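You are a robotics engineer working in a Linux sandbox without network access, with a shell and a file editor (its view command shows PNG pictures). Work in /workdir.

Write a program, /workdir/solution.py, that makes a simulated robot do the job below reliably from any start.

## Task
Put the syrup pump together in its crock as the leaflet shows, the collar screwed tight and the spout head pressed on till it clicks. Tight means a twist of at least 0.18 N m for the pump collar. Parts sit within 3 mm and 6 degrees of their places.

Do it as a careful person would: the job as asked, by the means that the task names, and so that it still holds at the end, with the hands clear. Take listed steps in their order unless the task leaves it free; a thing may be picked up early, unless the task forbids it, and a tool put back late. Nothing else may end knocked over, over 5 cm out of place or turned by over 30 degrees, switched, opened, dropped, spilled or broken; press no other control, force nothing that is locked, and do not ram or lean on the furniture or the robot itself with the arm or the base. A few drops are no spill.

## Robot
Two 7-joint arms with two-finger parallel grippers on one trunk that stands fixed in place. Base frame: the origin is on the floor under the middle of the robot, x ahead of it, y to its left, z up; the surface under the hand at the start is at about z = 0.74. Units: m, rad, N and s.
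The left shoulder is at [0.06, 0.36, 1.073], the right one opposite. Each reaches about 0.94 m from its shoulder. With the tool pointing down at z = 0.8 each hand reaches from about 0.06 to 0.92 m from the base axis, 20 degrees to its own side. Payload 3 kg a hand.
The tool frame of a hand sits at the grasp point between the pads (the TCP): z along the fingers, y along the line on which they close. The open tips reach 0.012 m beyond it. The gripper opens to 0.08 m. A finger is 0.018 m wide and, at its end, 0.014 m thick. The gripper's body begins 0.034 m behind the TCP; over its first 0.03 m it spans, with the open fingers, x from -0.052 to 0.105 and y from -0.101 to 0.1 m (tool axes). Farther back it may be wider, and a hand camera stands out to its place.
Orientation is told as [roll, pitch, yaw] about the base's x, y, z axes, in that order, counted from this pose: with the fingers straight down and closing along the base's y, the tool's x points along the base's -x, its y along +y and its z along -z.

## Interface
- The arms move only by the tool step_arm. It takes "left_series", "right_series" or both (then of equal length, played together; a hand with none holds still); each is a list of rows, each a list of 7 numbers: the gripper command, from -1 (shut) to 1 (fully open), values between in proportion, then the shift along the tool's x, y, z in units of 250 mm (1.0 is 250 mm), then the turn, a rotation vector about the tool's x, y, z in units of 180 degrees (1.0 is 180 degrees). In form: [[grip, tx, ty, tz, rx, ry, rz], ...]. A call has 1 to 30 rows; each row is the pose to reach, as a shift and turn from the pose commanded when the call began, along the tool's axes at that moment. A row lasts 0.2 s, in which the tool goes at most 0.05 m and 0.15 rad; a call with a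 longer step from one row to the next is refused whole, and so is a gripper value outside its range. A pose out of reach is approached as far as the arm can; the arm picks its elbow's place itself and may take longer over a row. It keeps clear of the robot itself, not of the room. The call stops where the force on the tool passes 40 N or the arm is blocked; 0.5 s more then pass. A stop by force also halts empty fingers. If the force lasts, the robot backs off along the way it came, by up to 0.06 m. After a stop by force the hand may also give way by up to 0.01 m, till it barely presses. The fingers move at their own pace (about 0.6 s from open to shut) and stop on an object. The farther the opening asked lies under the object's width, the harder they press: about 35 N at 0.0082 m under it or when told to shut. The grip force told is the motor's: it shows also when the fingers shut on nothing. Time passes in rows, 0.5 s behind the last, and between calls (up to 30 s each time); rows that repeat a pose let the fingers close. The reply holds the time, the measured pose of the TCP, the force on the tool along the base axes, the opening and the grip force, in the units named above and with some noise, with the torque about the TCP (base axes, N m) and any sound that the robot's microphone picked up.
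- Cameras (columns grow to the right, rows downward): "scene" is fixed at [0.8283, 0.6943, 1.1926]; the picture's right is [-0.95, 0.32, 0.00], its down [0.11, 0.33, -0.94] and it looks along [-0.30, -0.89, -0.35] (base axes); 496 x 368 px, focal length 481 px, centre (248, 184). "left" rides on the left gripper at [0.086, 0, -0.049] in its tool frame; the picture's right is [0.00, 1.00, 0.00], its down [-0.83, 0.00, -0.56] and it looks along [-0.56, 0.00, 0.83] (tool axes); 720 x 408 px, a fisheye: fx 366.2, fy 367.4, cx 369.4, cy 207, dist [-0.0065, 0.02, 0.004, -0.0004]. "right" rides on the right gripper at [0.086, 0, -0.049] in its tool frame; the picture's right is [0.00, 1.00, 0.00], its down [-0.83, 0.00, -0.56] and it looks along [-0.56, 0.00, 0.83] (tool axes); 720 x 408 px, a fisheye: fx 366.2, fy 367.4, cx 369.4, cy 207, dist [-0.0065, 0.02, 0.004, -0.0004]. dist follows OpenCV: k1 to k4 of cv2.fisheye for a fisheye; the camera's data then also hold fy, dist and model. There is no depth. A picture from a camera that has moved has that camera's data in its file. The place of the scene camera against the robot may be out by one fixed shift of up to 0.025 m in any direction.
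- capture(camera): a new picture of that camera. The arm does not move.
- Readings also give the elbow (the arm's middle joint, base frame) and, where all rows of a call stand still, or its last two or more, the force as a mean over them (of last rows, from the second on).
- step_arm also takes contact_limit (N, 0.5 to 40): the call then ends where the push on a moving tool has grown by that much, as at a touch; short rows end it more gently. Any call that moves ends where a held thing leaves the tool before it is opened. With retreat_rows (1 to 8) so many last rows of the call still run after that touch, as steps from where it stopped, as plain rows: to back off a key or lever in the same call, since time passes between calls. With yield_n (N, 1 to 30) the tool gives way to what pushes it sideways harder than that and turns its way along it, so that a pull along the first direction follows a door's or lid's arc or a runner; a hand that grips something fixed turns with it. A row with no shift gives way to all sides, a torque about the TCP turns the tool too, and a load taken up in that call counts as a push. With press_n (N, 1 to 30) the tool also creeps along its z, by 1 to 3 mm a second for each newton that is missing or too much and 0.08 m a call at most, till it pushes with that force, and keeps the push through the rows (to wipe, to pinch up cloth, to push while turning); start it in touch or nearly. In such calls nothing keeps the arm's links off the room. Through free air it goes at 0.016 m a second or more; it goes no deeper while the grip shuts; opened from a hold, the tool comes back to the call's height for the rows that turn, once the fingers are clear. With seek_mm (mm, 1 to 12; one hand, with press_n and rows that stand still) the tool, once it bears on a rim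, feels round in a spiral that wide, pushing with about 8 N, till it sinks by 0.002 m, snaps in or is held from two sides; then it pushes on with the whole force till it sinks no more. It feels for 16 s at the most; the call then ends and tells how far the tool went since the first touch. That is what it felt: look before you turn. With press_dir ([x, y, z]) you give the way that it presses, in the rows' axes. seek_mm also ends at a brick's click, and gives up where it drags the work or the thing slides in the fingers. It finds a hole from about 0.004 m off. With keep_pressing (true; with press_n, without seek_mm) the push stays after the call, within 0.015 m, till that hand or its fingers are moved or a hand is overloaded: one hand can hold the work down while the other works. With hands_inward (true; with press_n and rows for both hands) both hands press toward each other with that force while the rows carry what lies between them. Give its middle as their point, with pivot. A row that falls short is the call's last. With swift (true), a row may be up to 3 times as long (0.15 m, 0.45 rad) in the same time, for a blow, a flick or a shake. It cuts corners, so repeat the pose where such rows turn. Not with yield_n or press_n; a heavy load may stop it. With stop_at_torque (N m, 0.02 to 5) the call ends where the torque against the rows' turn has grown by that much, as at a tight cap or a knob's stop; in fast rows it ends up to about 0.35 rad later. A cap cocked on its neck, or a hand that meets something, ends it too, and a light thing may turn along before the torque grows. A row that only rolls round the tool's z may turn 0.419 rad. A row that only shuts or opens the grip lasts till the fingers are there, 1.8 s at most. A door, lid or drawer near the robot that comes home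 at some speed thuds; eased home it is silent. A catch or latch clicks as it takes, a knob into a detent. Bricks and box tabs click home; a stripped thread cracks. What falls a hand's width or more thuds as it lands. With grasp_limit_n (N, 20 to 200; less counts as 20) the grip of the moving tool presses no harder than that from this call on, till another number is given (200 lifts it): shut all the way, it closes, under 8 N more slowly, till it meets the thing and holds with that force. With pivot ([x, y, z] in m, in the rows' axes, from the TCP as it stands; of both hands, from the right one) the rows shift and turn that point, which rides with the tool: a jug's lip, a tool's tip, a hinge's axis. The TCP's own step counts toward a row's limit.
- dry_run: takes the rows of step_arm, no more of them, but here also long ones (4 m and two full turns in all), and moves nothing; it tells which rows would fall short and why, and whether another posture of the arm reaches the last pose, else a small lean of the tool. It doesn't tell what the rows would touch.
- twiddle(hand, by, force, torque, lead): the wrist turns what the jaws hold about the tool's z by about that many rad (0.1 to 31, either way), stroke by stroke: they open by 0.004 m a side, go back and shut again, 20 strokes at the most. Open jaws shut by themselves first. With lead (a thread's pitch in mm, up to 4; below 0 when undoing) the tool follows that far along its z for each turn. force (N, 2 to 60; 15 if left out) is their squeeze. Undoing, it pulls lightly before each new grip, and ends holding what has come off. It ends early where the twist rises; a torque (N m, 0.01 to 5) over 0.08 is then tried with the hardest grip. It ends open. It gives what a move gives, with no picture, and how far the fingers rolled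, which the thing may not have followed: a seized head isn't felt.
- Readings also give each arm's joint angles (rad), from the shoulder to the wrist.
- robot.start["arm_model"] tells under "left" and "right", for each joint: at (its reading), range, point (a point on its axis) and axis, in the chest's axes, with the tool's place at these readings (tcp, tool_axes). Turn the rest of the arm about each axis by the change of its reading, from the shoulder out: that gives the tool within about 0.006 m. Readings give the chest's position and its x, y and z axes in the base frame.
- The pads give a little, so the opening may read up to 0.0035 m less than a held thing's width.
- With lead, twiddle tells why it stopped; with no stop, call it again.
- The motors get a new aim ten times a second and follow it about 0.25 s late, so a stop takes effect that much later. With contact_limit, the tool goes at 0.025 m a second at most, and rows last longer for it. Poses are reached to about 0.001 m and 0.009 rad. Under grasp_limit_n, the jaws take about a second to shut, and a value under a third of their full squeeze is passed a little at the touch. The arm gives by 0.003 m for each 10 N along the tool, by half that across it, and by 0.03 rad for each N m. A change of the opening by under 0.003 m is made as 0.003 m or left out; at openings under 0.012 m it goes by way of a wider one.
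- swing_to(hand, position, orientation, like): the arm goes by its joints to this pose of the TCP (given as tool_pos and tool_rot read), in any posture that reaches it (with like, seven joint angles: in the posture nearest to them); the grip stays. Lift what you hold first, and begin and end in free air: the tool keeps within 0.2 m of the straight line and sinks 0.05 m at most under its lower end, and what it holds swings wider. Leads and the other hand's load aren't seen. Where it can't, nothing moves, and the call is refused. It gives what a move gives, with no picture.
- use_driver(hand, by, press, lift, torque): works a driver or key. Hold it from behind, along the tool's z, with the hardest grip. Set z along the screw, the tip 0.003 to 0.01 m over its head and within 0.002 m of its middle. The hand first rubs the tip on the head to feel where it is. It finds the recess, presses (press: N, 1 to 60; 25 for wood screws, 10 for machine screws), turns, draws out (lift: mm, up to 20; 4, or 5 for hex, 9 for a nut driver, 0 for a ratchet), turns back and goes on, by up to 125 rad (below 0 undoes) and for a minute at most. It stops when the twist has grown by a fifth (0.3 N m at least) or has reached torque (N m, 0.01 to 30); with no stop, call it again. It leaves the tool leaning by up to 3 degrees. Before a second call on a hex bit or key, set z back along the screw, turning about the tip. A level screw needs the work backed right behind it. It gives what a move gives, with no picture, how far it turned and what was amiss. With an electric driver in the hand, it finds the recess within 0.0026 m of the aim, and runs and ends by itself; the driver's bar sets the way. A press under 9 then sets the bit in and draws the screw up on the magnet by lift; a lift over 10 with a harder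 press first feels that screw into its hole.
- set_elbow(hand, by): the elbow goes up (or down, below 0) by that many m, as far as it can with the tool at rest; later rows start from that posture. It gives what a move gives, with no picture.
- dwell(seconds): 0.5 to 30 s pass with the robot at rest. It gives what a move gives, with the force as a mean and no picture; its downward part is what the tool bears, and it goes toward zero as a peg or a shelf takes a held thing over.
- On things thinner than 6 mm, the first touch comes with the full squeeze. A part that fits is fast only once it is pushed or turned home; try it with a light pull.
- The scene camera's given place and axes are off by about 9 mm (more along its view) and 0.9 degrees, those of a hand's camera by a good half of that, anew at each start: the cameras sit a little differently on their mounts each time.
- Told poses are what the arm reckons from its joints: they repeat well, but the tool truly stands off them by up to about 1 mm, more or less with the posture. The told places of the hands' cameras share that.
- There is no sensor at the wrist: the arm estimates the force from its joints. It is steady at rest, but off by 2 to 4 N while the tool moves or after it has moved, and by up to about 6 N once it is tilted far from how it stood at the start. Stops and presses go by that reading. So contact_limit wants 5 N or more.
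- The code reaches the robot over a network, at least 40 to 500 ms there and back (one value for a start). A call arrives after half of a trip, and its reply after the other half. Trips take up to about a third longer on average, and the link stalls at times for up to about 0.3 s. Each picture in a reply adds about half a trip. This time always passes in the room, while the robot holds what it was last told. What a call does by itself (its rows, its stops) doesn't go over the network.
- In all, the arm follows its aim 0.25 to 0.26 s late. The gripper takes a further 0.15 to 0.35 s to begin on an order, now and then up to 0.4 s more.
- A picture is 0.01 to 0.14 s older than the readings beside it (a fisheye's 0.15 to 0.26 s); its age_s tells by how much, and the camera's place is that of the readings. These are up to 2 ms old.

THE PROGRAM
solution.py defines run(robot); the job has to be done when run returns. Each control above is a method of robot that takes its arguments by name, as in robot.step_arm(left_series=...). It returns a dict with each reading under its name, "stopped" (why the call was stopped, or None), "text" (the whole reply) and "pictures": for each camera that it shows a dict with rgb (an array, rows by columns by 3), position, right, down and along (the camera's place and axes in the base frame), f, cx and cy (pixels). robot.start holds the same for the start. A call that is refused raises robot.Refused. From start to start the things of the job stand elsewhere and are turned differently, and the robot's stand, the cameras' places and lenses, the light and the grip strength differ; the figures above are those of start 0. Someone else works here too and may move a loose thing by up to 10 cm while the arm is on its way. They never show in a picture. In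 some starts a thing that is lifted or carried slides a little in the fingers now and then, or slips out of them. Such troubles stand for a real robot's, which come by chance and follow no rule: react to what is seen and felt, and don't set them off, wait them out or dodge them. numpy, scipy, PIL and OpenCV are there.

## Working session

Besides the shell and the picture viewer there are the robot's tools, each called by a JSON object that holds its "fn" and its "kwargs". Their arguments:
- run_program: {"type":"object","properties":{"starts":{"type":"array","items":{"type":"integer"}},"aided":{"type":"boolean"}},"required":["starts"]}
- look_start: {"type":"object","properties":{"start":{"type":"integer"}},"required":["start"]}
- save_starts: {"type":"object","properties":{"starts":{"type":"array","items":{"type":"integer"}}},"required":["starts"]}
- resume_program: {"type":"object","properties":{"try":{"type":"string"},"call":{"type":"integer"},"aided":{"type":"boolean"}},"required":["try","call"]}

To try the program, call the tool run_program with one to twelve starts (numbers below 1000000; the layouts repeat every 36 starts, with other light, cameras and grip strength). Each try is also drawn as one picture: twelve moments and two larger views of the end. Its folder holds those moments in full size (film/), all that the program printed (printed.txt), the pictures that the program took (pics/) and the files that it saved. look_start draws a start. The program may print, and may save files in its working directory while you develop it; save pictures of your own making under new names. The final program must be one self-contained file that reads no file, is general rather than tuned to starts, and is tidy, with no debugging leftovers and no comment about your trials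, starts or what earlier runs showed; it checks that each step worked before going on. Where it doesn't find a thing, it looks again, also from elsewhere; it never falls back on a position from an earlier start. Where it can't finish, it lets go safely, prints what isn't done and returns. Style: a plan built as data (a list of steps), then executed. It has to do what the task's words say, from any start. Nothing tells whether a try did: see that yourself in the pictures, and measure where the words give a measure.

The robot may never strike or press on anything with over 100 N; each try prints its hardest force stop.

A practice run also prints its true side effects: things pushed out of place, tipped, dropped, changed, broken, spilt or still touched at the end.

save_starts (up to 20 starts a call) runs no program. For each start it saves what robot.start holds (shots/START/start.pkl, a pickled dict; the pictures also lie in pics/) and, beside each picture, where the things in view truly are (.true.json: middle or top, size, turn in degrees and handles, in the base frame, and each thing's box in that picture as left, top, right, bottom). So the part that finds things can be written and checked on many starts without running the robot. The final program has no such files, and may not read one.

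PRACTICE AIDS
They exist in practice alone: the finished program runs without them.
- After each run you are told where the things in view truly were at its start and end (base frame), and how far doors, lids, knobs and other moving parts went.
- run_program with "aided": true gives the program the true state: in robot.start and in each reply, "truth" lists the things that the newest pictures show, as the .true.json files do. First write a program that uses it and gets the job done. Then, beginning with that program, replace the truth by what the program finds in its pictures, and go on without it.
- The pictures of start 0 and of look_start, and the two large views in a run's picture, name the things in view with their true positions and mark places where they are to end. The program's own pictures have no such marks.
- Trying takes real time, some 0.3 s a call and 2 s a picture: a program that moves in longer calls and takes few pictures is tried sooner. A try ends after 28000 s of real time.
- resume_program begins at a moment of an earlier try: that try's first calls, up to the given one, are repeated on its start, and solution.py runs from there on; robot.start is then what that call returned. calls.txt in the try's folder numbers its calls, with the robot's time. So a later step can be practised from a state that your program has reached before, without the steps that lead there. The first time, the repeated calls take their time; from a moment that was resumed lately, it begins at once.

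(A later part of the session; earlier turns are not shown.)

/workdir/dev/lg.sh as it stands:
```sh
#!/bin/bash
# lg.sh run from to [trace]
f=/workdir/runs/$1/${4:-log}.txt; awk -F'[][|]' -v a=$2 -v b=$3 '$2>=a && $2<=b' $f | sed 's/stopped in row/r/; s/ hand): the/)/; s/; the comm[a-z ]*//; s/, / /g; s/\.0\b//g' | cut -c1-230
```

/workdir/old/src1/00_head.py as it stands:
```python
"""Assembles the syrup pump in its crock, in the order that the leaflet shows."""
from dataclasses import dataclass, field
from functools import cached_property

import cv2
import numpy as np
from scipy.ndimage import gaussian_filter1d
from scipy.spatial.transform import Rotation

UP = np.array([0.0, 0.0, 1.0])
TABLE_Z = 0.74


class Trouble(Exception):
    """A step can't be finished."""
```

```bash
cd /workdir; cat > dev/slips.py <<'E'
import re,sys,glob,numpy as np,ast
from scipy.spatial.transform import Rotation as R
for f in sorted(sum([glob.glob(f'/workdir/runs/{a}*/trace.txt') for a in sys.argv[1:]],[])):
    ref=None; out=[]; n=0; tot=0; dist_tot=0
    for l in open(f):
        m=re.match(r'\[(\d+)\|([\d.]+)\] (\w+) (\d+) (.*?) ([lr]) (\[.*?\]) (\[.*?\]) (\[.*?\]) ([\d.-]+) ([\d.-]+) Mz (\S+) (.*?) T (\[.*?\]) (\S+) (\S+)',l)
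        if not m: continue
        k,t,h=int(m[1]),float(m[2]),m[6]; p,r,T=(np.array(ast.literal_eval(m[i])) for i in(7,8,14)); w,g=float(m[10]),float(m[11]); Rm=R.from_euler('xyz',r).as_matrix()@np.diag([-1,1,-1]); loc=(T-p)@Rm*1e3; tilt=float(m[15])
        if ref and h!=ref['h']: continue
        if ref is None:
            if g>9 and w>0.003 and 'grasp_limit' in m[5] and p[2]<0.87: ref=dict(h=h,loc=loc,t=t,w=w,p=p,d=0,tl=None); n+=1
            continue
        ref['d']+=np.linalg.norm(p-ref['p']); ref['p']=p
        if ref['tl'] is None and ref['d']>0.005: ref['tl']=t
        d=loc-ref['loc']
        if 'left the tool' in m[13] and not (ref['w']>0.038 and ref['w']<0.041 and ref['d']<0.02): out.append(f"  OUT w{ref['w']} call {k} t+{t-ref['t']:.1f} d{ref['d']:.2f} z{p[2]:.2f} -> {T} {tilt}"); ref=None
        elif g<5 and w>ref['w']+0.003: tot+=t-ref['t']; dist_tot+=ref['d']; ref=None
        elif np.linalg.norm(d)>2.6: out.append(f"  slide w{ref['w']}->{w} call {k} {m[3]} {m[5]} t+{t-ref['t']:.1f} d{ref['d']:.2f} z{p[2]:.2f} {d.round(1)} tilt {tilt}"); ref['loc']=loc
    print(f.split('/')[-2],'grasps',n,f'held {tot:.0f}s {dist_tot:.1f}m'); [print(o) for o in out]
E
python3 dev/slips.py 033; dev/lg.sh 033_start3 560 580 | grep -v stop;  dev/lg.sh 033_start3 562 576 trace;  dev/lg.sh 033_start3 400 530 | grep "twiddle\|tight\|inspect"; dev/lg.sh 033_start9 270 325 | grep -v found
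```

```text
033_start0 grasps 3 held 36s 1.6m
  slide w0.0396->0.0243 call 130 step_arm  t+1.2 d0.01 z0.78 [ 0.8  0.5 -5.6] tilt 160.0
033_start1 grasps 1 held 0s 0.0m
  slide w0.0396->0.0172 call 132 step_arm  t+1.5 d0.01 z0.78 [-1.   9.5  8.2] tilt 32.0
  slide w0.0396->0.0063 call 133 step_arm  t+2.9 d0.01 z0.78 [0.1 5.  0.9] tilt 36.0
033_start27 grasps 6 held 110s 3.9m
  slide w0.0396->0.0186 call 141 step_arm  t+1.5 d0.01 z0.78 [-1.1 -0.7  2.7] tilt 1.0
033_start3 grasps 10 held 192s 5.8m
  OUT w0.0446 call 211 t+5.8 d0.23 z1.09 -> [0.682 0.317 0.798] 2.0
  slide w0.036->0.0343 call 567 step_arm  t+3.7 d0.02 z0.78 [-1.7 -0.9 16.3] tilt 0.0
  slide w0.036->0.0343 call 579 step_arm contact_limit=6.0 t+19.0 d0.71 z0.95 [-0.1 -0.8 -3.1] tilt 0.0
033_start4 grasps 9 held 222s 6.5m
  slide w0.0397->0.0286 call 136 step_arm  t+1.1 d0.00 z0.77 [-4.7  0.8 -1.1] tilt 4.0
033_start9 grasps 4 held 29s 1.1m
  slide w0.0385->0.0067 call 134 step_arm  t+2.2 d0.01 z0.78 [-0.   0.4  5.4] tilt 1.0
  slide w0.0385->0.0 call 135 step_arm  t+3.4 d0.01 z0.78 [-0.3  0.9  3.3] tilt 0.0
  slide w0.0385->0.0 call 136 step_arm  t+4.6 d0.02 z0.79 [-0.8  0.9 11.3] tilt 0.0
  slide w0.0385->0.0 call 138 step_arm  t+7.9 d0.33 z1.10 [  0.8  -1.9 309.7] tilt 0.0
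  slide w0.039->0.0175 call 216 step_arm  t+4.3 d0.02 z0.79 [1.2 0.7 2.8] tilt 2.0
  OUT w0.039 call 220 t+11.4 d0.74 z0.98 -> [ 0.679 -0.281  0.764] 69.0
  OUT w0.044 call 340 t+3.6 d0.09 z0.95 -> [0.515 0.082 0.802] 19.0
[564|1003|v97] shut spout head 0.036 27.2
[566|1004|v98] gripped spout head 0.5126 [-1.3 -0.3 0] || T [0.424 -0.004 0.756] tilt 0 yaw -109 z [0.741 0.772] err [1.8 -0.2 -0.5] dyaw -0.9
[567|1006|v98] MOVED spout head [0.424 -0.004 0.756] [0.425 -0.004 0.76] 0
[567|1006|v98] lifted spout head 0.0343
[572|1014|v99] in hand spout head 0.1559 [0 0 -0] [-0 -0 0] || T [0.653 0.058 1.078] tilt 0 yaw -139 z [1.062 1.093] err [1.2 0.6 15.9] dyaw -3.2
[572|1014|v99] crock 0.5843 [-0 0.1 0] || T [0.672 0.036 0.809] tilt 0 yaw -144 z [0.74 0.878] err [-0.2 0.4 -0] dyaw 1.5
[575|1017|v100] in hand spout head 0.1404 [0.1 0.1 0] [-0 0 0] || T [0.653 0.058 0.948] tilt 0 yaw -139 z [0.933 0.964] err [1.5 0.7 16.1] dyaw -3.7
[575|1017|v100] crock 0.6943 [0.2 -0.2 0] || T [0.672 0.036 0.809] tilt 0 yaw -144 z [0.74 0.878] err [0 0.3 -0] dyaw 1.5
[580|1023|v100] lowered spout head 3.598 [-1.1 0.5]
[580|1023|v100] TROUBLE the spout head doesn't go in || T [0.652 0.058 0.932] tilt 1 yaw -138 z [0.916 0.949]
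[562|1000.1] step_arm 1  l [0.4512 -0.0124 0.7627] [-0.004 0.005 -0.337] [0.4 -1.2 0] 0.0554 0 Mz -0.04   T [0.424 -0.004 0.755] 0 -109
[563|1000.9] step_arm 1  l [0.4514 -0.0137 0.7624] [0 -0.002 -0.328] [0.9 -0.9 0.4] 0.0554 0 Mz -0.18   T [0.424 -0.004 0.755] 0 -109
[564|1002.6] step_arm 4 grasp_limit_n=40 l [0.4512 -0.0136 0.762] [0 -0.002 -0.328] [1.3 -1 -0.3] 0.036 27.2 Mz -0.17   T [0.424 -0.004 0.756] 0 -109
[567|1006.3] step_arm 5  l [0.4508 -0.0125 0.7822] [0.005 0 -0.337] [1.4 -0.7 -1.8] 0.0343 26.3 Mz -0.1   T [0.425 -0.004 0.76] 0 -107
[568|1007.6] step_arm 3  l [0.451 -0.0125 0.8526] [-0.002 0.004 -0.337] [0.7 -0.6 -0.9] 0.0343 26.9 Mz -0.16   T [0.424 -0.004 0.83] 0 -107
[569|1009.9] step_arm 8  l [0.4511 -0.0121 1.1008] [-0.002 0.004 -0.337] [1.1 -0.4 -0.8] 0.0343 27 Mz -0.1   T [0.425 -0.004 1.078] 0 -107
[570|1012.6] swing_to 0  l [0.6706 0.037 1.1006] [0 -0.005 -0.893] [1.4 -0.5 -1.8] 0.0343 26.4 Mz 0.02   T [0.653 0.058 1.078] 0 -139
[573|1015.5] step_arm 4  l [0.6708 0.0368 0.9707] [0 -0.002 -0.902] [0.7 -0.3 -0.6] 0.0343 27.3 Mz -0.02   T [0.653 0.058 0.948] 0 -139
[576|1018.1] step_arm 2  l [0.6722 0.0368 0.9607] [0.002 -0.005 -0.902] [0 -0.4 8.7] 0.0343 27 Mz -0.04   T [0.655 0.057 0.937] 2 -139
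[438|648|v80] inspect plunger 0.5458 [-0.3 -0 0.6] [-0.4 0.3 -0] || T [0.671 0.035 0.891] tilt 1 yaw -2 z [0.851 0.931] err [-0.5 0.5 -0.9]
[479|742|v85] twiddle 3.002 None [0.6715 0.0352 0.9037] || T [0.672 0.035 0.887] tilt 0 yaw 35 z [0.875 0.899]
[480|761|v85] twiddle 3.002 None [0.672 0.0348 0.9024] || T [0.672 0.035 0.886] tilt 0 yaw -137 z [0.874 0.898]
[481|786|v85] twiddle 3.002 None [0.672 0.0348 0.9012] || T [0.672 0.035 0.884] tilt 0 yaw 50 z [0.872 0.896]
[482|811|v85] twiddle 3.002 None [0.6717 0.0352 0.9002] || T [0.672 0.035 0.883] tilt 0 yaw -122 z [0.871 0.895]
[483|836|v85] twiddle 3.002 None [0.6711 0.0352 0.8991] || T [0.672 0.035 0.881] tilt 0 yaw 66 z [0.869 0.893]
[484|855|v85] twiddle 3.002 None [0.673 0.0353 0.8976] || T [0.673 0.034 0.88] tilt 0 yaw -106 z [0.868 0.892]
[485|878|v85]   stop twiddle the twist at the wrist rose to the torque asked for None [0.6721 0.0343 0.8975] [1.3 2.7 1.2] 0.0686
[485|878|v85] twiddle 0.733 the twist at the wrist rose to the torque asked for [0.6721 0.0343 0.8975] || T [0.672 0.036 0.88] tilt 0 yaw -157 z [0.868 0.892]
[488|885|v85] tight r 6 (right) torque grew by the amount asked[-0 0 0.1] || T [0.672 0.036 0.879] tilt 0 yaw -162 z [0.867 0.891]
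[499|898|v87] inspect collar 0.7027 [0.2 0.2 -0.6] [0.6 -0.2 0] || T [0.672 0.036 0.879] tilt 0 yaw -162 z [0.867 0.891] err [0.1 0.7 -0.2]
[280|356|v57] stand 32 0.2322
[280|356|v57] grasp neck seal right 0.6581 0
[286|375|v58] confirm neck seal 0.9586 [0.7861 -0.1732 0.74] || T [0.786 -0.173 0.743] tilt 0 yaw 60 z [0.74 0.746] err [0.1 -0.2 0]
[287|381|v58] MOVED syrup pump leaflet [0.791 -0.362 0.873] [0.796 -0.366 0.873] 0
[289|382|v59] confirm neck seal 0.9303 [0.7862 -0.1733 0.74] || T [0.786 -0.173 0.743] tilt 0 yaw 60 z [0.74 0.746] err [0.2 -0.3 0]
[293|389|v59] MOVED syrup pump leaflet [0.798 -0.367 0.873] [0.807 -0.376 0.873] 0
[295|391|v59] shut neck seal 0.0045 38.3
[297|392|v60] gripped neck seal 0.7908 [-0.3 0.4 0] || T [0.786 -0.173 0.743] tilt 0 yaw 60 z [0.74 0.746] err [-0.3 -0.3 0]
[298|394|v60] lifted neck seal 0.0045
[303|401|v61] in hand neck seal 0.5606 [-0.2 -0.2 -0.1] [0.1 -0.1 -0] || T [0.6 -0.106 1.09] tilt 0 yaw 45 z [1.087 1.093] err [0.3 0.4 -0.1]
[303|401|v61] crock 0.8429 [1.6 0.2 0] || T [0.601 -0.106 0.809] tilt 0 yaw -135 z [0.74 0.878] err [0.6 -0.1 -0] dyaw 0
[306|404|v62] in hand neck seal 0.5279 [-0.3 -0.1 -0.1] [0.1 -0.1 -0] || T [0.601 -0.106 0.901] tilt 0 yaw 45 z [0.898 0.904] err [0.4 0.5 -0.3]
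[306|404|v62] crock 0.7925 [-0.5 -0 0] || T [0.601 -0.106 0.809] tilt 0 yaw -135 z [0.74 0.878] err [0.1 -0.1 -0] dyaw 0
[310|408|v62]   stop step_arm r 5 (right) force on the tool changed by as much as was askedNone [0.5838 -0.1089 0.8903] [-0.7 -0.3 -0.5] 0.0045
[310|408|v62] lowered neck seal 0.9958 [-0.3 0.5]
[321|420|v64] inspect neck seal 0.6274 [-0.5 -0.4 0.4] [-0.3 0.3 0] || T [0.601 -0.107 0.879] tilt 0 yaw 45 z [0.875 0.882] err [-0.1 0.9 -0.6]
[321|420|v64] grasp barrel right 0.6054 0
```

```bash
cd /workdir; wc -l src/*.py dev/*.py; cat src/00_head.py src/05_frames.py src/10_arm.py
```

```text
    18 src/00_head.py
    47 src/05_frames.py
   165 src/10_arm.py
    54 src/20_space.py
    97 src/30_view.py
   192 src/40_shape.py
    59 src/50_parts.py
    89 src/55_find.py
   104 src/57_room.py
    27 src/60_plan.py
    68 src/65_grasp.py
   102 src/70_scene.py
   226 src/80_job.py
    56 dev/aid.py
    29 dev/base0.py
    55 dev/base1.py
    26 dev/c1.py
    36 dev/c2.py
    28 dev/cam.py
     7 dev/dsheet.py
    15 dev/e1.py
    32 dev/e2.py
    14 dev/e3.py
    16 dev/e4.py
    20 dev/e5.py
    16 dev/e6.py
    15 dev/e7.py
    18 dev/e8.py
     9 dev/e9.py
    44 dev/hook.py
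    24 dev/lay.py
    57 dev/off.py
     8 dev/sh.py
    13 dev/shapes.py
    15 dev/sheet.py
    38 dev/sift.py
    19 dev/slips.py
     5 dev/sub.py
    13 dev/t1.py
    25 dev/t10.py
    31 dev/t11.py
    14 dev/t12.py
    13 dev/t13.py
     9 dev/t14.py
    26 dev/t15.py
    22 dev/t16.py
    12 dev/t17.py
    16 dev/t18.py
    11 dev/t19.py
    11 dev/t2.py
    12 dev/t20.py
     9 dev/t21.py
    21 dev/t3.py
    20 dev/t4.py
    12 dev/t5.py
    23 dev/t6.py
    10 dev/t7.py
    15 dev/t8.py
     4 dev/t9.py
     7 dev/take.py
     1 dev/true.py
     9 dev/v.py
  2209 total
"""Assembles the syrup pump in its crock, in the order that the leaflet shows."""
from copy import copy
from dataclasses import dataclass, replace
from functools import cached_property

import cv2
import numpy as np
from numpy.linalg import inv, norm
from scipy import ndimage
from scipy.spatial import Delaunay, cKDTree
from scipy.spatial.transform import Rotation

UP = np.array([0.0, 0.0, 1.0])
TABLE_Z = 0.74


class Trouble(Exception):
    """Something didn't go as planned."""
# ---------------------------------------------------------------- frames


def frame_of(shift=(0, 0, 0), turn=(0, 0, 0)):
    """A frame is a 4 x 4 matrix; turn is a rotation vector."""
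    frame = np.eye(4)
    frame[:3, :3] = cv2.Rodrigues(np.array(turn, float))[0]
    frame[:3, 3] = shift
    return frame


def frame_with(origin, axes):
    return frame_of(origin, Rotation.from_matrix(np.transpose(axes)).as_rotvec())


def hand_frame(point, yaw=0.0, pitch=0.0, roll=0.0):
    """The tool frame at a point. Without angles the fingers point down and the camera is on the near side."""
    return frame_with(point, Rotation.from_euler("xyz", [roll, pitch, yaw]).apply(np.diag([-1.0, 1.0, -1.0])))


def raised(frame, by):
    return frame_of(by * UP) @ frame


def carry(frame, points):
    return points @ frame[:3, :3].T + frame[:3, 3]


def difference(start, end):
    """The shift, in base axes, and the turn, in the start's axes, that lead from one frame to the other."""
    return end[:3, 3] - start[:3, 3], Rotation.from_matrix(start[:3, :3].T @ end[:3, :3]).as_rotvec()


def unit(vectors):
    return vectors / (norm(vectors, axis=-1, keepdims=True) + 1e-12)


def wrap(angle):
    return (angle + np.pi) % (2 * np.pi) - np.pi


def bearing(vector):
    return np.arctan2(vector[1], vector[0])


def ramp(values, zero, one):
    return np.clip((values - zero) / (one - zero), 0, 1)
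# ---------------------------------------------------------------- arms

TRAVEL_Z = 1.10
STRAIGHT_ELBOW = 0.45
EASY_POSTURE = (0.0, 0.3, 0.0, 1.6, 0.0, 1.3, 0.0)
TOUCH = 6.0


class Chain:
    """An arm's joints. The third is kept at zero, which keeps the elbow up."""

    def __init__(self, model, chest):
        self.at = np.array(model["at"])
        self.low, self.high = np.array(model["range"]).T
        self.low[3] = STRAIGHT_ELBOW
        self.points = carry(chest, np.array(model["point"]))
        self.axes = unit(np.array(model["axis"])) @ chest[:3, :3].T
        self.tool = chest @ frame_with(model["tcp"], model["tool_axes"])

    def place(self, angles):
        """For each row of angles: the joints' points, their axes, and the tool frame."""
        moved, joint = np.tile(np.eye(4), (2, len(angles), 1, 1))
        points, axes = [], []
        for point, axis, turns in zip(self.points, self.axes, (angles - self.at).T):
            points.append(moved[:, :3, :3] @ point + moved[:, :3, 3])
            axes.append(moved[:, :3, :3] @ axis)
            joint[:, :3, :3] = Rotation.from_rotvec(turns[:, None] * axis).as_matrix()
            joint[:, :3, 3] = point - joint[:, :3, :3] @ point
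            moved = moved @ joint
        return np.stack(points, 1), np.stack(axes, 1), moved @ self.tool

    def solve(self, frames, like=EASY_POSTURE):
        """For each tool frame: the joint angles, and how far the tightest of them is from its end (-1 if out of reach)."""
        angles = np.broadcast_to(like, (len(frames), 7)) * [1, 1, 0, 1, 1, 1, 0]
        for _ in range(16):
            points, axes, tool = self.place(angles)
            miss = np.hstack([frames[:, :3, 3] - tool[:, :3, 3], 0.3 * (frames[:, :3, 2] - tool[:, :3, 2])])
            slopes = np.dstack([np.cross(axes, tool[:, None, :3, 3] - points), 0.3 * np.cross(axes, tool[:, None, :3, 2])])
            slopes[:, [2, 6]] = 0
            change = np.linalg.solve(slopes @ slopes.transpose(0, 2, 1) + 1e-4 * np.eye(7), slopes @ miss[..., None])[..., 0]
            angles = np.clip(angles + 0.5 * change / np.maximum(np.abs(change).max(1, keepdims=True), 0.5), self.low, self.high)
        now, wanted = tool[:, :3, 0], frames[:, :3, 0]
        roll = np.arctan2((np.cross(now, wanted) * axes[:, 6]).sum(1), (now * wanted).sum(1))
        middle = (self.low[6] + self.high[6]) / 2
        angles[:, 6] = middle + wrap(roll - middle)
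        slack = np.minimum(angles - self.low, self.high - angles).min(1)
        return angles, np.where(norm(miss, axis=1) < 0.001, slack, -1.0)


class Link:
    """Calls the robot and keeps its newest readings."""

    def __init__(self, robot):
        self.robot = robot
        self.readings = dict(robot.start)

    def call(self, control, **arguments):
        try:
            reply = getattr(self.robot, control)(**arguments)
        except self.robot.Refused as refusal:
            raise Trouble(f"{control} was refused: {refusal}") from refusal
        self.readings.update(reply)
        return reply


class Arm:
    """Moves one hand to tool frames given in the base frame."""

    def __init__(self, link, side):
        self.link, self.side = link, side
        chest = frame_with(link.readings["chest position"], link.readings["chest axes"])
        self.chain = Chain(link.readings["arm_model"][side], chest)
        self.shoulder = self.chain.points[0]
        self.outward = np.sign(self.shoulder[1])
        self.grip = 1.0
        self.mount = np.eye(4)  # where the camera truly sits, from where it is told to

    def read(self, name):
        return np.array(self.link.readings[f"{self.side}_{name}"], float)

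    @property
    def frame(self):
        return hand_frame(self.read("tool_pos"), *self.read("tool_rot")[::-1])

    @property
    def opening(self):
        return float(self.read("opening"))

    def play(self, steps, **options):
        """Plays shifts and turns along the tool's axes, one pair a row."""
        rows = [[self.grip, *map(float, np.divide(shift, 0.25)), *map(float, np.divide(turn, np.pi))] for shift, turn in steps]
        return self.link.call("step_arm", **{f"{self.side}_series": rows}, **options)

    def hold(self, rows=2, **options):
        return self.play([(np.zeros(3), np.zeros(3))] * rows, **options)

    def jaws(self, width, rows=2, **options):
        self.grip = float(np.clip(width / 0.04 - 1, -1, 1))
        return self.hold(rows, **options)

    def move(self, goal, step=0.035, **options):
        """Goes straight toward the goal. Returns why it didn't get there, or None."""
        start = self.frame
        shift, turn = difference(start, goal)
        count = int(min(30, np.ceil(max(norm(shift) / step, norm(turn) / 0.12, 1))))
        shares = np.arange(1, count + 1) / count
        stopped = self.play([(share * shift @ start[:3, :3], share * turn) for share in shares], **options)["stopped"]
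        shift, turn = difference(self.frame, goal)
        return stopped or ("it fell short" if norm(shift) > 0.008 or norm(turn) > 0.06 else None)

    def go(self, goal, **options):
        stopped = self.move(goal, **options)
        if stopped:
            raise Trouble(f"the {self.side} arm stopped: {stopped}")

    def creep(self, goal):
        """Goes to a goal nearby with care; friction in the joints makes the repeats necessary."""
        for _ in range(3):
            self.go(goal, step=0.01)
            if norm(difference(self.frame, goal)[0]) < 0.0003:
                break

    def feel(self, goal, near=0.002):
        """Goes toward the goal till it is that near or something is in the way, and returns how far is left."""
        left, progress = norm(difference(self.frame, goal)[0]), np.inf
        while left > near and progress > 0.0025:
            shift = difference(self.frame, goal)[0]
            self.move(frame_of(shift * (min(0.06 / left, 1) - 1)) @ goal, step=0.002, contact_limit=TOUCH)
            progress = left - norm(difference(self.frame, goal)[0])
            left -= progress
        return left

    def nearest_in_reach(self, frame, like=EASY_POSTURE):
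        """The frame, drawn toward the shoulder as far as it has to be, and the joint angles for it."""
        inward = unit((self.shoulder - frame[:3, 3]) * [1, 1, 0])
        frames = np.array([frame_of(by * inward) @ frame for by in np.arange(0, 0.4, 0.01)])
        angles, slack = self.chain.solve(frames, like)
        best = np.minimum(slack, 0.35).argmax()
        return frames[best], angles[best]

    def overhead(self, frame, like):
        return self.nearest_in_reach(raised(frame, max(TRAVEL_Z - frame[2, 3], 0)), like)

    def rise(self):
        if self.frame[2, 3] < TRAVEL_Z - 0.03:
            self.go(self.overhead(self.frame, self.read("joint angles"))[0])

    def swing(self, goal, like=EASY_POSTURE):
        """Rises, and swings over the things on the table till it is over the goal."""
        self.rise()
        above, angles = self.overhead(goal, like)
        roll_pitch_yaw = Rotation.from_matrix(above[:3, :3] @ hand_frame(np.zeros(3))[:3, :3]).as_euler("xyz")
        reply = self.link.call("swing_to", hand=self.side, position=above[:3, 3].tolist(),
                               orientation=roll_pitch_yaw.tolist(), like=angles.tolist())
        if reply["stopped"]:
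            raise Trouble(f"the {self.side} arm stopped: {reply['stopped']}")

    def park(self):
        place = np.array([0.38, 0.5 * self.outward, TRAVEL_Z + 0.02])
        if norm(self.frame[:3, 3] - place) > 0.03:
            self.swing(hand_frame(place))

    def facing(self, point):
        """The yaw at which the wrist is near the middle of its range when the hand is over the point."""
        return bearing(point - self.shoulder) - 0.5 * self.outward
```

```bash
cd /workdir; cat src/20_space.py src/30_view.py src/40_shape.py
```

```text
# ---------------------------------------------------------------- room for the hand

# The hand without its fingers, as boxes in the tool frame: (x0, x1, y0, y1, z0, z1).
HAND_BOXES = [
    (-0.020, 0.020, -0.090, 0.090, -0.112, -0.034),  # body
    (-0.016, 0.016, -0.103, 0.103, -0.112, -0.038),  # its ends
    (-0.052, -0.020, -0.014, 0.014, -0.090, -0.041),  # box on its back
    (0.074, 0.099, -0.014, 0.014, -0.084, -0.049),  # camera
    (0.050, 0.110, -0.014, 0.014, -0.092, -0.064),  # its rear and its stalk
    (0.020, 0.050, -0.007, 0.007, -0.102, -0.079),
    (-0.046, 0.046, -0.046, 0.046, -0.280, -0.100),  # wrist
    (-0.028, 0.028, 0.030, 0.096, -0.155, -0.110),  # wrist's handle
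]
ARM_RADIUS = 0.068


def hand_boxes(opening):
    half = opening / 2
    fingers = [(-0.009, 0.009, half, half + 0.015, -0.008, 0.012), (-0.011, 0.011, half + 0.004, half + 0.027, -0.034, -0.008)]
    fingers += [(x0, x1, -y1, -y0, z0, z1) for x0, x1, y0, y1, z0, z1 in fingers]
    return np.array(HAND_BOXES + fingers).reshape(-1, 3, 2)


def headroom(frame, opening):
    """How far each box of the hand is over the table."""
    return frame[2, 3] + (hand_boxes(opening) * frame[2, :3, None]).min(2).sum(1) - TABLE_Z


def gaps(frame, joints, opening, points):
    """Each point's distance from hand and forearm; below zero inside them."""
    boxes, local = hand_boxes(opening), carry(inv(frame), points)
    result = np.ones(len(points))
    near = (np.abs(local[:, :2]) < 0.14).all(1) & (local[:, 2] < 0.04)
    outside = np.maximum(boxes[:, :, 0] - local[near, None], local[near, None] - boxes[:, :, 1])
    result[near] = (norm(np.maximum(outside, 0), axis=2) + np.minimum(outside.max(2), 0)).min(1)
    wrist, limb = joints[5], joints[3] - joints[5]
    along = np.clip((points - wrist) @ limb / (limb @ limb), 0, 1)
    return np.minimum(result, norm(points - wrist - along[:, None] * limb, axis=1) - ARM_RADIUS)


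def columns(points):
    """The points, thinned, with the room under them filled: the hand comes from above."""
    filled = np.vstack([points - depth * UP for depth in np.arange(0, 0.3, 0.03)])
    filled = filled[filled[:, 2] > TABLE_Z + 0.002]
    return filled[np.unique((filled / [0.004, 0.004, 0.008]).astype(int), axis=0, return_index=True)[1]]


def crowding(frame, joints, opening, solid, clutter):
    """Zero with room to spare, about 2 where the hand grazes something, and more where it would hit it.

    Solid points are exact; clutter has some stray points, so it counts by their number.
    """
    least = min(gaps(frame, joints, opening, solid).min(initial=1), headroom(frame, opening)[:len(HAND_BOXES)].min())
    return 2.5 * np.exp(-least / 0.003) + 0.3 * np.exp(-np.maximum(gaps(frame, joints, opening, clutter), -0.002) / 0.003).sum()
# ---------------------------------------------------------------- pictures


def sample(image, pixels):
    """The image's values at pixels of any array shape; zero outside it."""
    flat = pixels.reshape(-1, 2).astype(np.float32)
    padded = np.pad(flat, ((0, -len(flat) % 256 or 256), (0, 0))).reshape(-1, 256, 2)
    values = cv2.remap(image, padded, None, cv2.INTER_LINEAR)
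    return values.reshape(-1, *image.shape[2:])[:len(flat)].reshape(pixels.shape[:-1] + image.shape[2:])


class View:
    """A picture of a hand's fisheye camera."""

    def __init__(self, picture, arm):
        self.arm = arm
        self.hand = arm.frame
        self.told = frame_with(picture["position"], [picture[axis] for axis in ("right", "down", "along")])
        self.focal = np.array([picture["f"], picture["fy"]])
        self.middle = np.array([picture["cx"], picture["cy"]])
        self.bend = [*picture["dist"][::-1], 1.0]
        self.rgb = picture["rgb"]
        self.open = np.zeros(self.rgb.shape[:2], np.uint8)
        self.open[4:-4, 4:-4] = 1
        for box in hand_boxes(arm.opening)[len(HAND_BOXES):]:
            corners = np.stack(np.meshgrid(*[np.linspace(low - 0.001, high + 0.001, 3) for low, high in box]), -1)
            self.cover(carry(self.hand, corners.reshape(-1, 3)))

    @property
    def frame(self):
        return self.told @ self.arm.mount

    def lens(self, points):
        """Pixels of points given in the camera's frame."""
        across = np.hypot(points[..., 0], points[..., 1]) + 1e-12
        angle = np.arctan2(across, points[..., 2])
        return points[..., :2] * (angle * np.polyval(self.bend, angle ** 2) / across)[..., None] * self.focal + self.middle

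    def project(self, points):
        return self.lens(carry(inv(self.frame), points))

    def cover(self, points):
        """Marks the hull of these points as hidden."""
        cv2.fillConvexPoly(self.open, cv2.convexHull(self.project(points).round().astype(np.int32)), 0)

    def without(self, bodies):
        """The same view with these bodies hidden."""
        rest = copy(self)
        rest.open = self.open.copy()
        for body in bodies:
            rest.cover(body.surface())
        rest.open = cv2.erode(rest.open, None, iterations=2)
        return rest

    def shows(self, pixels):
        return sample(self.open, pixels) > 0

    @cached_property
    def smooth(self):
        return cv2.GaussianBlur(self.rgb.astype(np.float32), (0, 0), 0.7)

    @cached_property
    def grain(self):
        """The colour gradient, per pixel, that noise alone makes."""
        return float(np.percentile(norm(np.gradient(self.smooth, axis=1), axis=2), 50)) + 0.3

    @cached_property
    def edges(self):
        """At each pixel the edge's strength (0 to 1) times the cosine and sine of twice its normal's angle."""
        along_x, along_y = (cv2.Sobel(self.smooth, cv2.CV_32F, k, 1 - k, scale=1 / 8) for k in (1, 0))
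        xx, yy, xy = (along_x ** 2).sum(2), (along_y ** 2).sum(2), (along_x * along_y).sum(2)
        return np.dstack([xx - yy, 2 * xy]) * (self.open / (xx + yy + (4 * self.grain) ** 2))[..., None]

    @cached_property
    def colours(self):
        """Hue, saturation and value, with the table as white."""
        pale = self.smooth[::4, ::4].reshape(-1, 3)
        pale = pale[pale.min(1) >= min(0.7, np.percentile(pale.min(1) / (pale.max(1) + 1), 80)) * pale.max(1)]
        pale = pale[pale[:, 1] >= np.median(pale[:, 1])] + 1
        white = np.median(pale / pale[:, 1:2], axis=0) * np.median(pale[:, 1])
        return cv2.cvtColor(self.smooth / white, cv2.COLOR_RGB2HSV)


class Patch:
    """A square of the table, cut into cells."""

    def __init__(self, middle, half, cell):
        self.cell, self.count = cell, 6 * int(np.ceil(half / cell / 3))
        fine = (np.arange(self.count) - (self.count - 1) / 2) * cell
        self.points, self.coarse = (
            np.stack([*np.meshgrid(middle[0] + steps, middle[1] + steps), np.full((len(steps),) * 2, TABLE_Z)], -1)
            for steps in (fine, fine.reshape(-1, 6).mean(1)))

    def seen_in(self, view, image, height):
        """The image as it falls on the cells at this height over the table, and which cells the view shows."""
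        pixels = cv2.resize(view.project(self.coarse + height * UP).astype(np.float32), (self.count,) * 2)
        return cv2.remap(image, pixels, None, cv2.INTER_LINEAR), cv2.remap(view.open, pixels, None, cv2.INTER_NEAREST)
# ---------------------------------------------------------------- shapes and their outlines


def circle(count):
    angles = np.linspace(0, 2 * np.pi, count, endpoint=False)
    return np.column_stack([np.cos(angles), np.sin(angles), 0 * angles])


class Lathe:
    """A round solid. Its profile lists (radius, height) in mm, from the bottom up the outside and down the inside.

    Only the corners listed in creases show as lines on the solid; the others show where they bound it.
    """

    def __init__(self, *profile, creases=(), seat=np.eye(4)):
        self.profile = np.array(profile, float) / 1000
        self.creases, self.seat = creases, seat

    @cached_property
    def surface(self):
        rings = []
        for start, end in zip(self.profile, self.profile[1:]):
            for radius, height in np.linspace(start, end, int(norm(end - start) / 0.005) + 2):
                rings.append(radius * circle(int(2 * np.pi * radius / 0.005) + 4) + height * UP)
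        return np.vstack(rings)

    def hides(self, points, eye):
        """Whether the solid lies between the points and the eye, all in its own frame."""
        rays = unit(eye - points)
        slope = np.where(np.abs(rays[:, 2:]) < 1e-4, 1e-4, rays[:, 2:])
        (radius, height), (widen, rise) = self.profile[:-1].T, np.diff(self.profile, axis=0).T
        start, pace = (height - points[:, 2:]) / slope, rise / slope
        first = points[:, None, :2] + start[..., None] * rays[:, None, :2]
        drift = pace[..., None] * rays[:, None, :2]
        a = (drift ** 2).sum(2) - widen ** 2 + 1e-15
        b = (first * drift).sum(2) - radius * widen
        c = (first ** 2).sum(2) - radius ** 2
        root = np.sqrt(np.maximum(b * b - a * c, 0))
        shares = np.stack([-b - root, -b + root]) / a
        return ((root > 0) & (shares >= 0) & (shares <= 1) & (start + shares * pace > 0.0007)).any((0, 2))

    def outline(self, eye, spacing):
        """Points and tangents of the rims, and of the lines where the sides turn away from the eye."""
        points, tangents = [], []
        sides = np.diff(self.profile, axis=0)
        for k, (radius, height) in enumerate(self.profile[:-1]):
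            if radius > 0:
                outward = circle(int(np.clip(2 * np.pi * radius / spacing, 16, 120)))
                facing = [rise * (outward @ eye - radius) > widen * (eye[2] - height) for widen, rise in sides[[k - 1, k]]]
                outward = outward[(facing[0] != facing[1]) | (k in self.creases)]
                points.append(radius * outward + height * UP)
                tangents.append(np.cross(UP, outward))
        for (r0, z0), (r1, z1) in zip(self.profile, self.profile[1:]):
            cosine = (r0 + (r1 - r0) * (eye[2] - z0) / (z1 - z0)) / (np.hypot(*eye[:2]) + 1e-9) if z1 > z0 else 2
            if abs(cosine) < 1:
                count = int(np.clip(round(np.hypot(r1 - r0, z1 - z0) / spacing), 1, 30))
                shares = (np.arange(count)[:, None] + 0.5) / count
                for angle in np.arctan2(eye[1], eye[0]) + np.array([-1, 1]) * np.arccos(cosine):
                    low, high = (np.array([r * np.cos(angle), r * np.sin(angle), z]) for r, z in ((r0, z0), (r1, z1)))
                    points.append(low + shares * (high - low))
                    tangents.append(np.tile(unit(high - low), (count, 1)))
        return np.vstack(points or [np.zeros((0, 3))]), np.vstack(tangents or [np.zeros((0, 3))])


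class Sphere(Lathe):
    def __init__(self, radius):
        super().__init__(*[(radius * np.sin(angle), radius - radius * np.cos(angle)) for angle in np.linspace(0, np.pi, 9)])
        self.radius = radius / 1000

    def outline(self, eye, spacing):
        toward = unit(eye - self.radius * UP)
        outward = Rotation.align_vectors(toward, UP)[0].apply(circle(24))
        return self.radius * (UP + outward), np.cross(toward, outward)


@dataclass
class Body:
    """A thing made of lathes, and its frame, whose origin is the middle of its foot."""
    lathes: tuple
    frame: np.ndarray

    @property
    def foot(self):
        return self.frame[:3, 3]

    def at(self, frame):
        return Body(self.lathes, frame)

    def joined(self, other):
        """This body with the other one fixed to it."""
        added = [copy(lathe) for lathe in other.lathes]
        for lathe in added:
            lathe.seat = inv(self.frame) @ other.frame @ lathe.seat
        return Body((*self.lathes, *added), self.frame)

    def surface(self):
        return np.vstack([carry(self.frame @ lathe.seat, lathe.surface) for lathe in self.lathes])

    def hides(self, points, eye):
        hidden = np.zeros(len(points), bool)
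        for lathe in self.lathes:
            inward = inv(self.frame @ lathe.seat)
            hidden |= lathe.hides(carry(inward, points), carry(inward, eye))
        return hidden

    def outline(self, view, others=()):
        """The visible outline: points in the body's frame, their pixels, and the normals there in the picture."""
        eye = view.frame[:3, 3]
        spacing = 3 * norm(eye - self.foot) / view.focal[0]
        points, tangents = [], []
        for lathe in self.lathes:
            own = lathe.outline(carry(inv(self.frame @ lathe.seat), eye), spacing)
            points.append(carry(lathe.seat, own[0]))
            tangents.append(own[1] @ lathe.seat[:3, :3].T)
        points, tangents = np.vstack(points), np.vstack(tangents)
        placed = carry(self.frame, points)
        pixels = view.project(placed)
        along = unit(view.project(carry(self.frame, points + 1e-4 * tangents)) - pixels)
        seen = view.shows(pixels)
        for body in (self, *others):
            seen[seen] = ~body.hides(placed[seen], eye)
        return points[seen], pixels[seen], along[seen, ::-1] * [1, -1]


def edge_match(view, pixels, normals, blur=0.0):
    """How well the picture has edges (0 to 1) at these pixels across these normals."""
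    edges = cv2.GaussianBlur(view.edges, (0, 0), blur) if blur else view.edges
    doubled = np.stack([normals[..., 0] ** 2 - normals[..., 1] ** 2, 2 * normals[..., 0] * normals[..., 1]], -1)
    return (sample(edges, pixels) * doubled).sum(-1)


def nearest_edges(view, pixels, normals, reach):
    """How far along each normal the best edge within reach lies, in pixels, and how clear it is (0 to 1)."""
    steps = np.arange(-reach - 1, reach + 1.1, 0.5)
    sideways = normals[:, None, None, ::-1] * [-1, 1] * np.array([-1, 0, 1])[:, None]
    colours = sample(view.smooth, pixels[:, None, None] + steps[:, None, None] * normals[:, None, None] + sideways).mean(2)
    slope = norm(colours[:, 2:] - colours[:, :-2], axis=2)
    before, here, after = slope[:, :-2], slope[:, 1:-1], slope[:, 2:]
    clear = here ** 2 / (here ** 2 + (4 * view.grain) ** 2) * ((here >= before) & (here > after))
    best = (clear * np.sqrt(here) / (1 + 2 * (steps[2:-2] / reach) ** 2)).argmax(1)
    pick = np.arange(len(pixels)), best
    bend = np.minimum(before[pick] - 2 * here[pick] + after[pick], -1e-6)
    return steps[2:-2][best] + np.clip(0.25 * (before[pick] - after[pick]) / bend, -0.5, 0.5), clear[pick]


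def fit_edges(views, arrange, spread, reaches, others=()):
    """Finds the numbers for which the outline lies on the pictures' edges.

    arrange(numbers) returns the body and may also set a camera's mount; spread tells how far from zero each number
    is likely to be. Returns the body and the share of its outline that has an edge.
    """
    numbers, share = np.zeros(len(spread)), 0.0
    for reach in reaches:
        body = arrange(numbers * spread)
        marks, weights = [], []
        for view in views:
            points, pixels, normals = body.outline(view, others)
            offsets, clear = nearest_edges(view, pixels, normals, reach)
            marks.append((view, points, pixels + offsets[:, None] * normals, normals))
            weights.append(clear)
        weights = np.concatenate(weights)
        if len(weights) < 8:
            return body, 0.0

        def misses(trial):
            frame = arrange(trial * spread).frame
            return np.concatenate([((view.project(carry(frame, points)) - found) * normals).sum(1) for view, points, found, normals in marks])

        miss = misses(numbers)
        slopes = np.column_stack([(misses(numbers + 1e-3 * one) - miss) * 1e3 for one in np.eye(len(spread))])
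        change = np.zeros(len(spread))
        for scale in np.geomspace(reach, max(reach / 5, 0.4), 6):
            trust = weights / (1 + ((miss + slopes @ change) / scale) ** 2) ** 2
            change = -np.linalg.solve(slopes.T * trust @ slopes + np.eye(len(spread)), slopes.T * trust @ miss + numbers)
        numbers = numbers + change
        share = float(np.mean(weights * (np.abs(miss + slopes @ change) < 1.0)))
    return arrange(numbers * spread), share


def slide_to_edges(views, body, ways, within, others=()):
    """Tries shifts of the body along two ways, up to within m, and returns it at the one that suits the edges best."""
    pixel = min(norm(view.frame[:3, 3] - body.foot) / view.focal[0] for view in views)
    step = max(pixel, within / 16)
    steps = np.arange(-within, within + step / 2, step)
    shifts = np.stack(np.meshgrid(steps, steps), -1).reshape(-1, 2)
    total = np.zeros(len(shifts))
    for view in views:
        points, pixels, normals = body.outline(view, others)
        placed = carry(body.frame, points)
        moves = np.stack([(view.project(placed + 1e-3 * way) - pixels) * 1e3 for way in ways])
        total += edge_match(view, pixels + np.tensordot(shifts, moves, 1), normals, 0.5 * step / pixel).sum(1)
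    return body.at(frame_of(shifts[total.argmax()] @ ways) @ body.frame)
```

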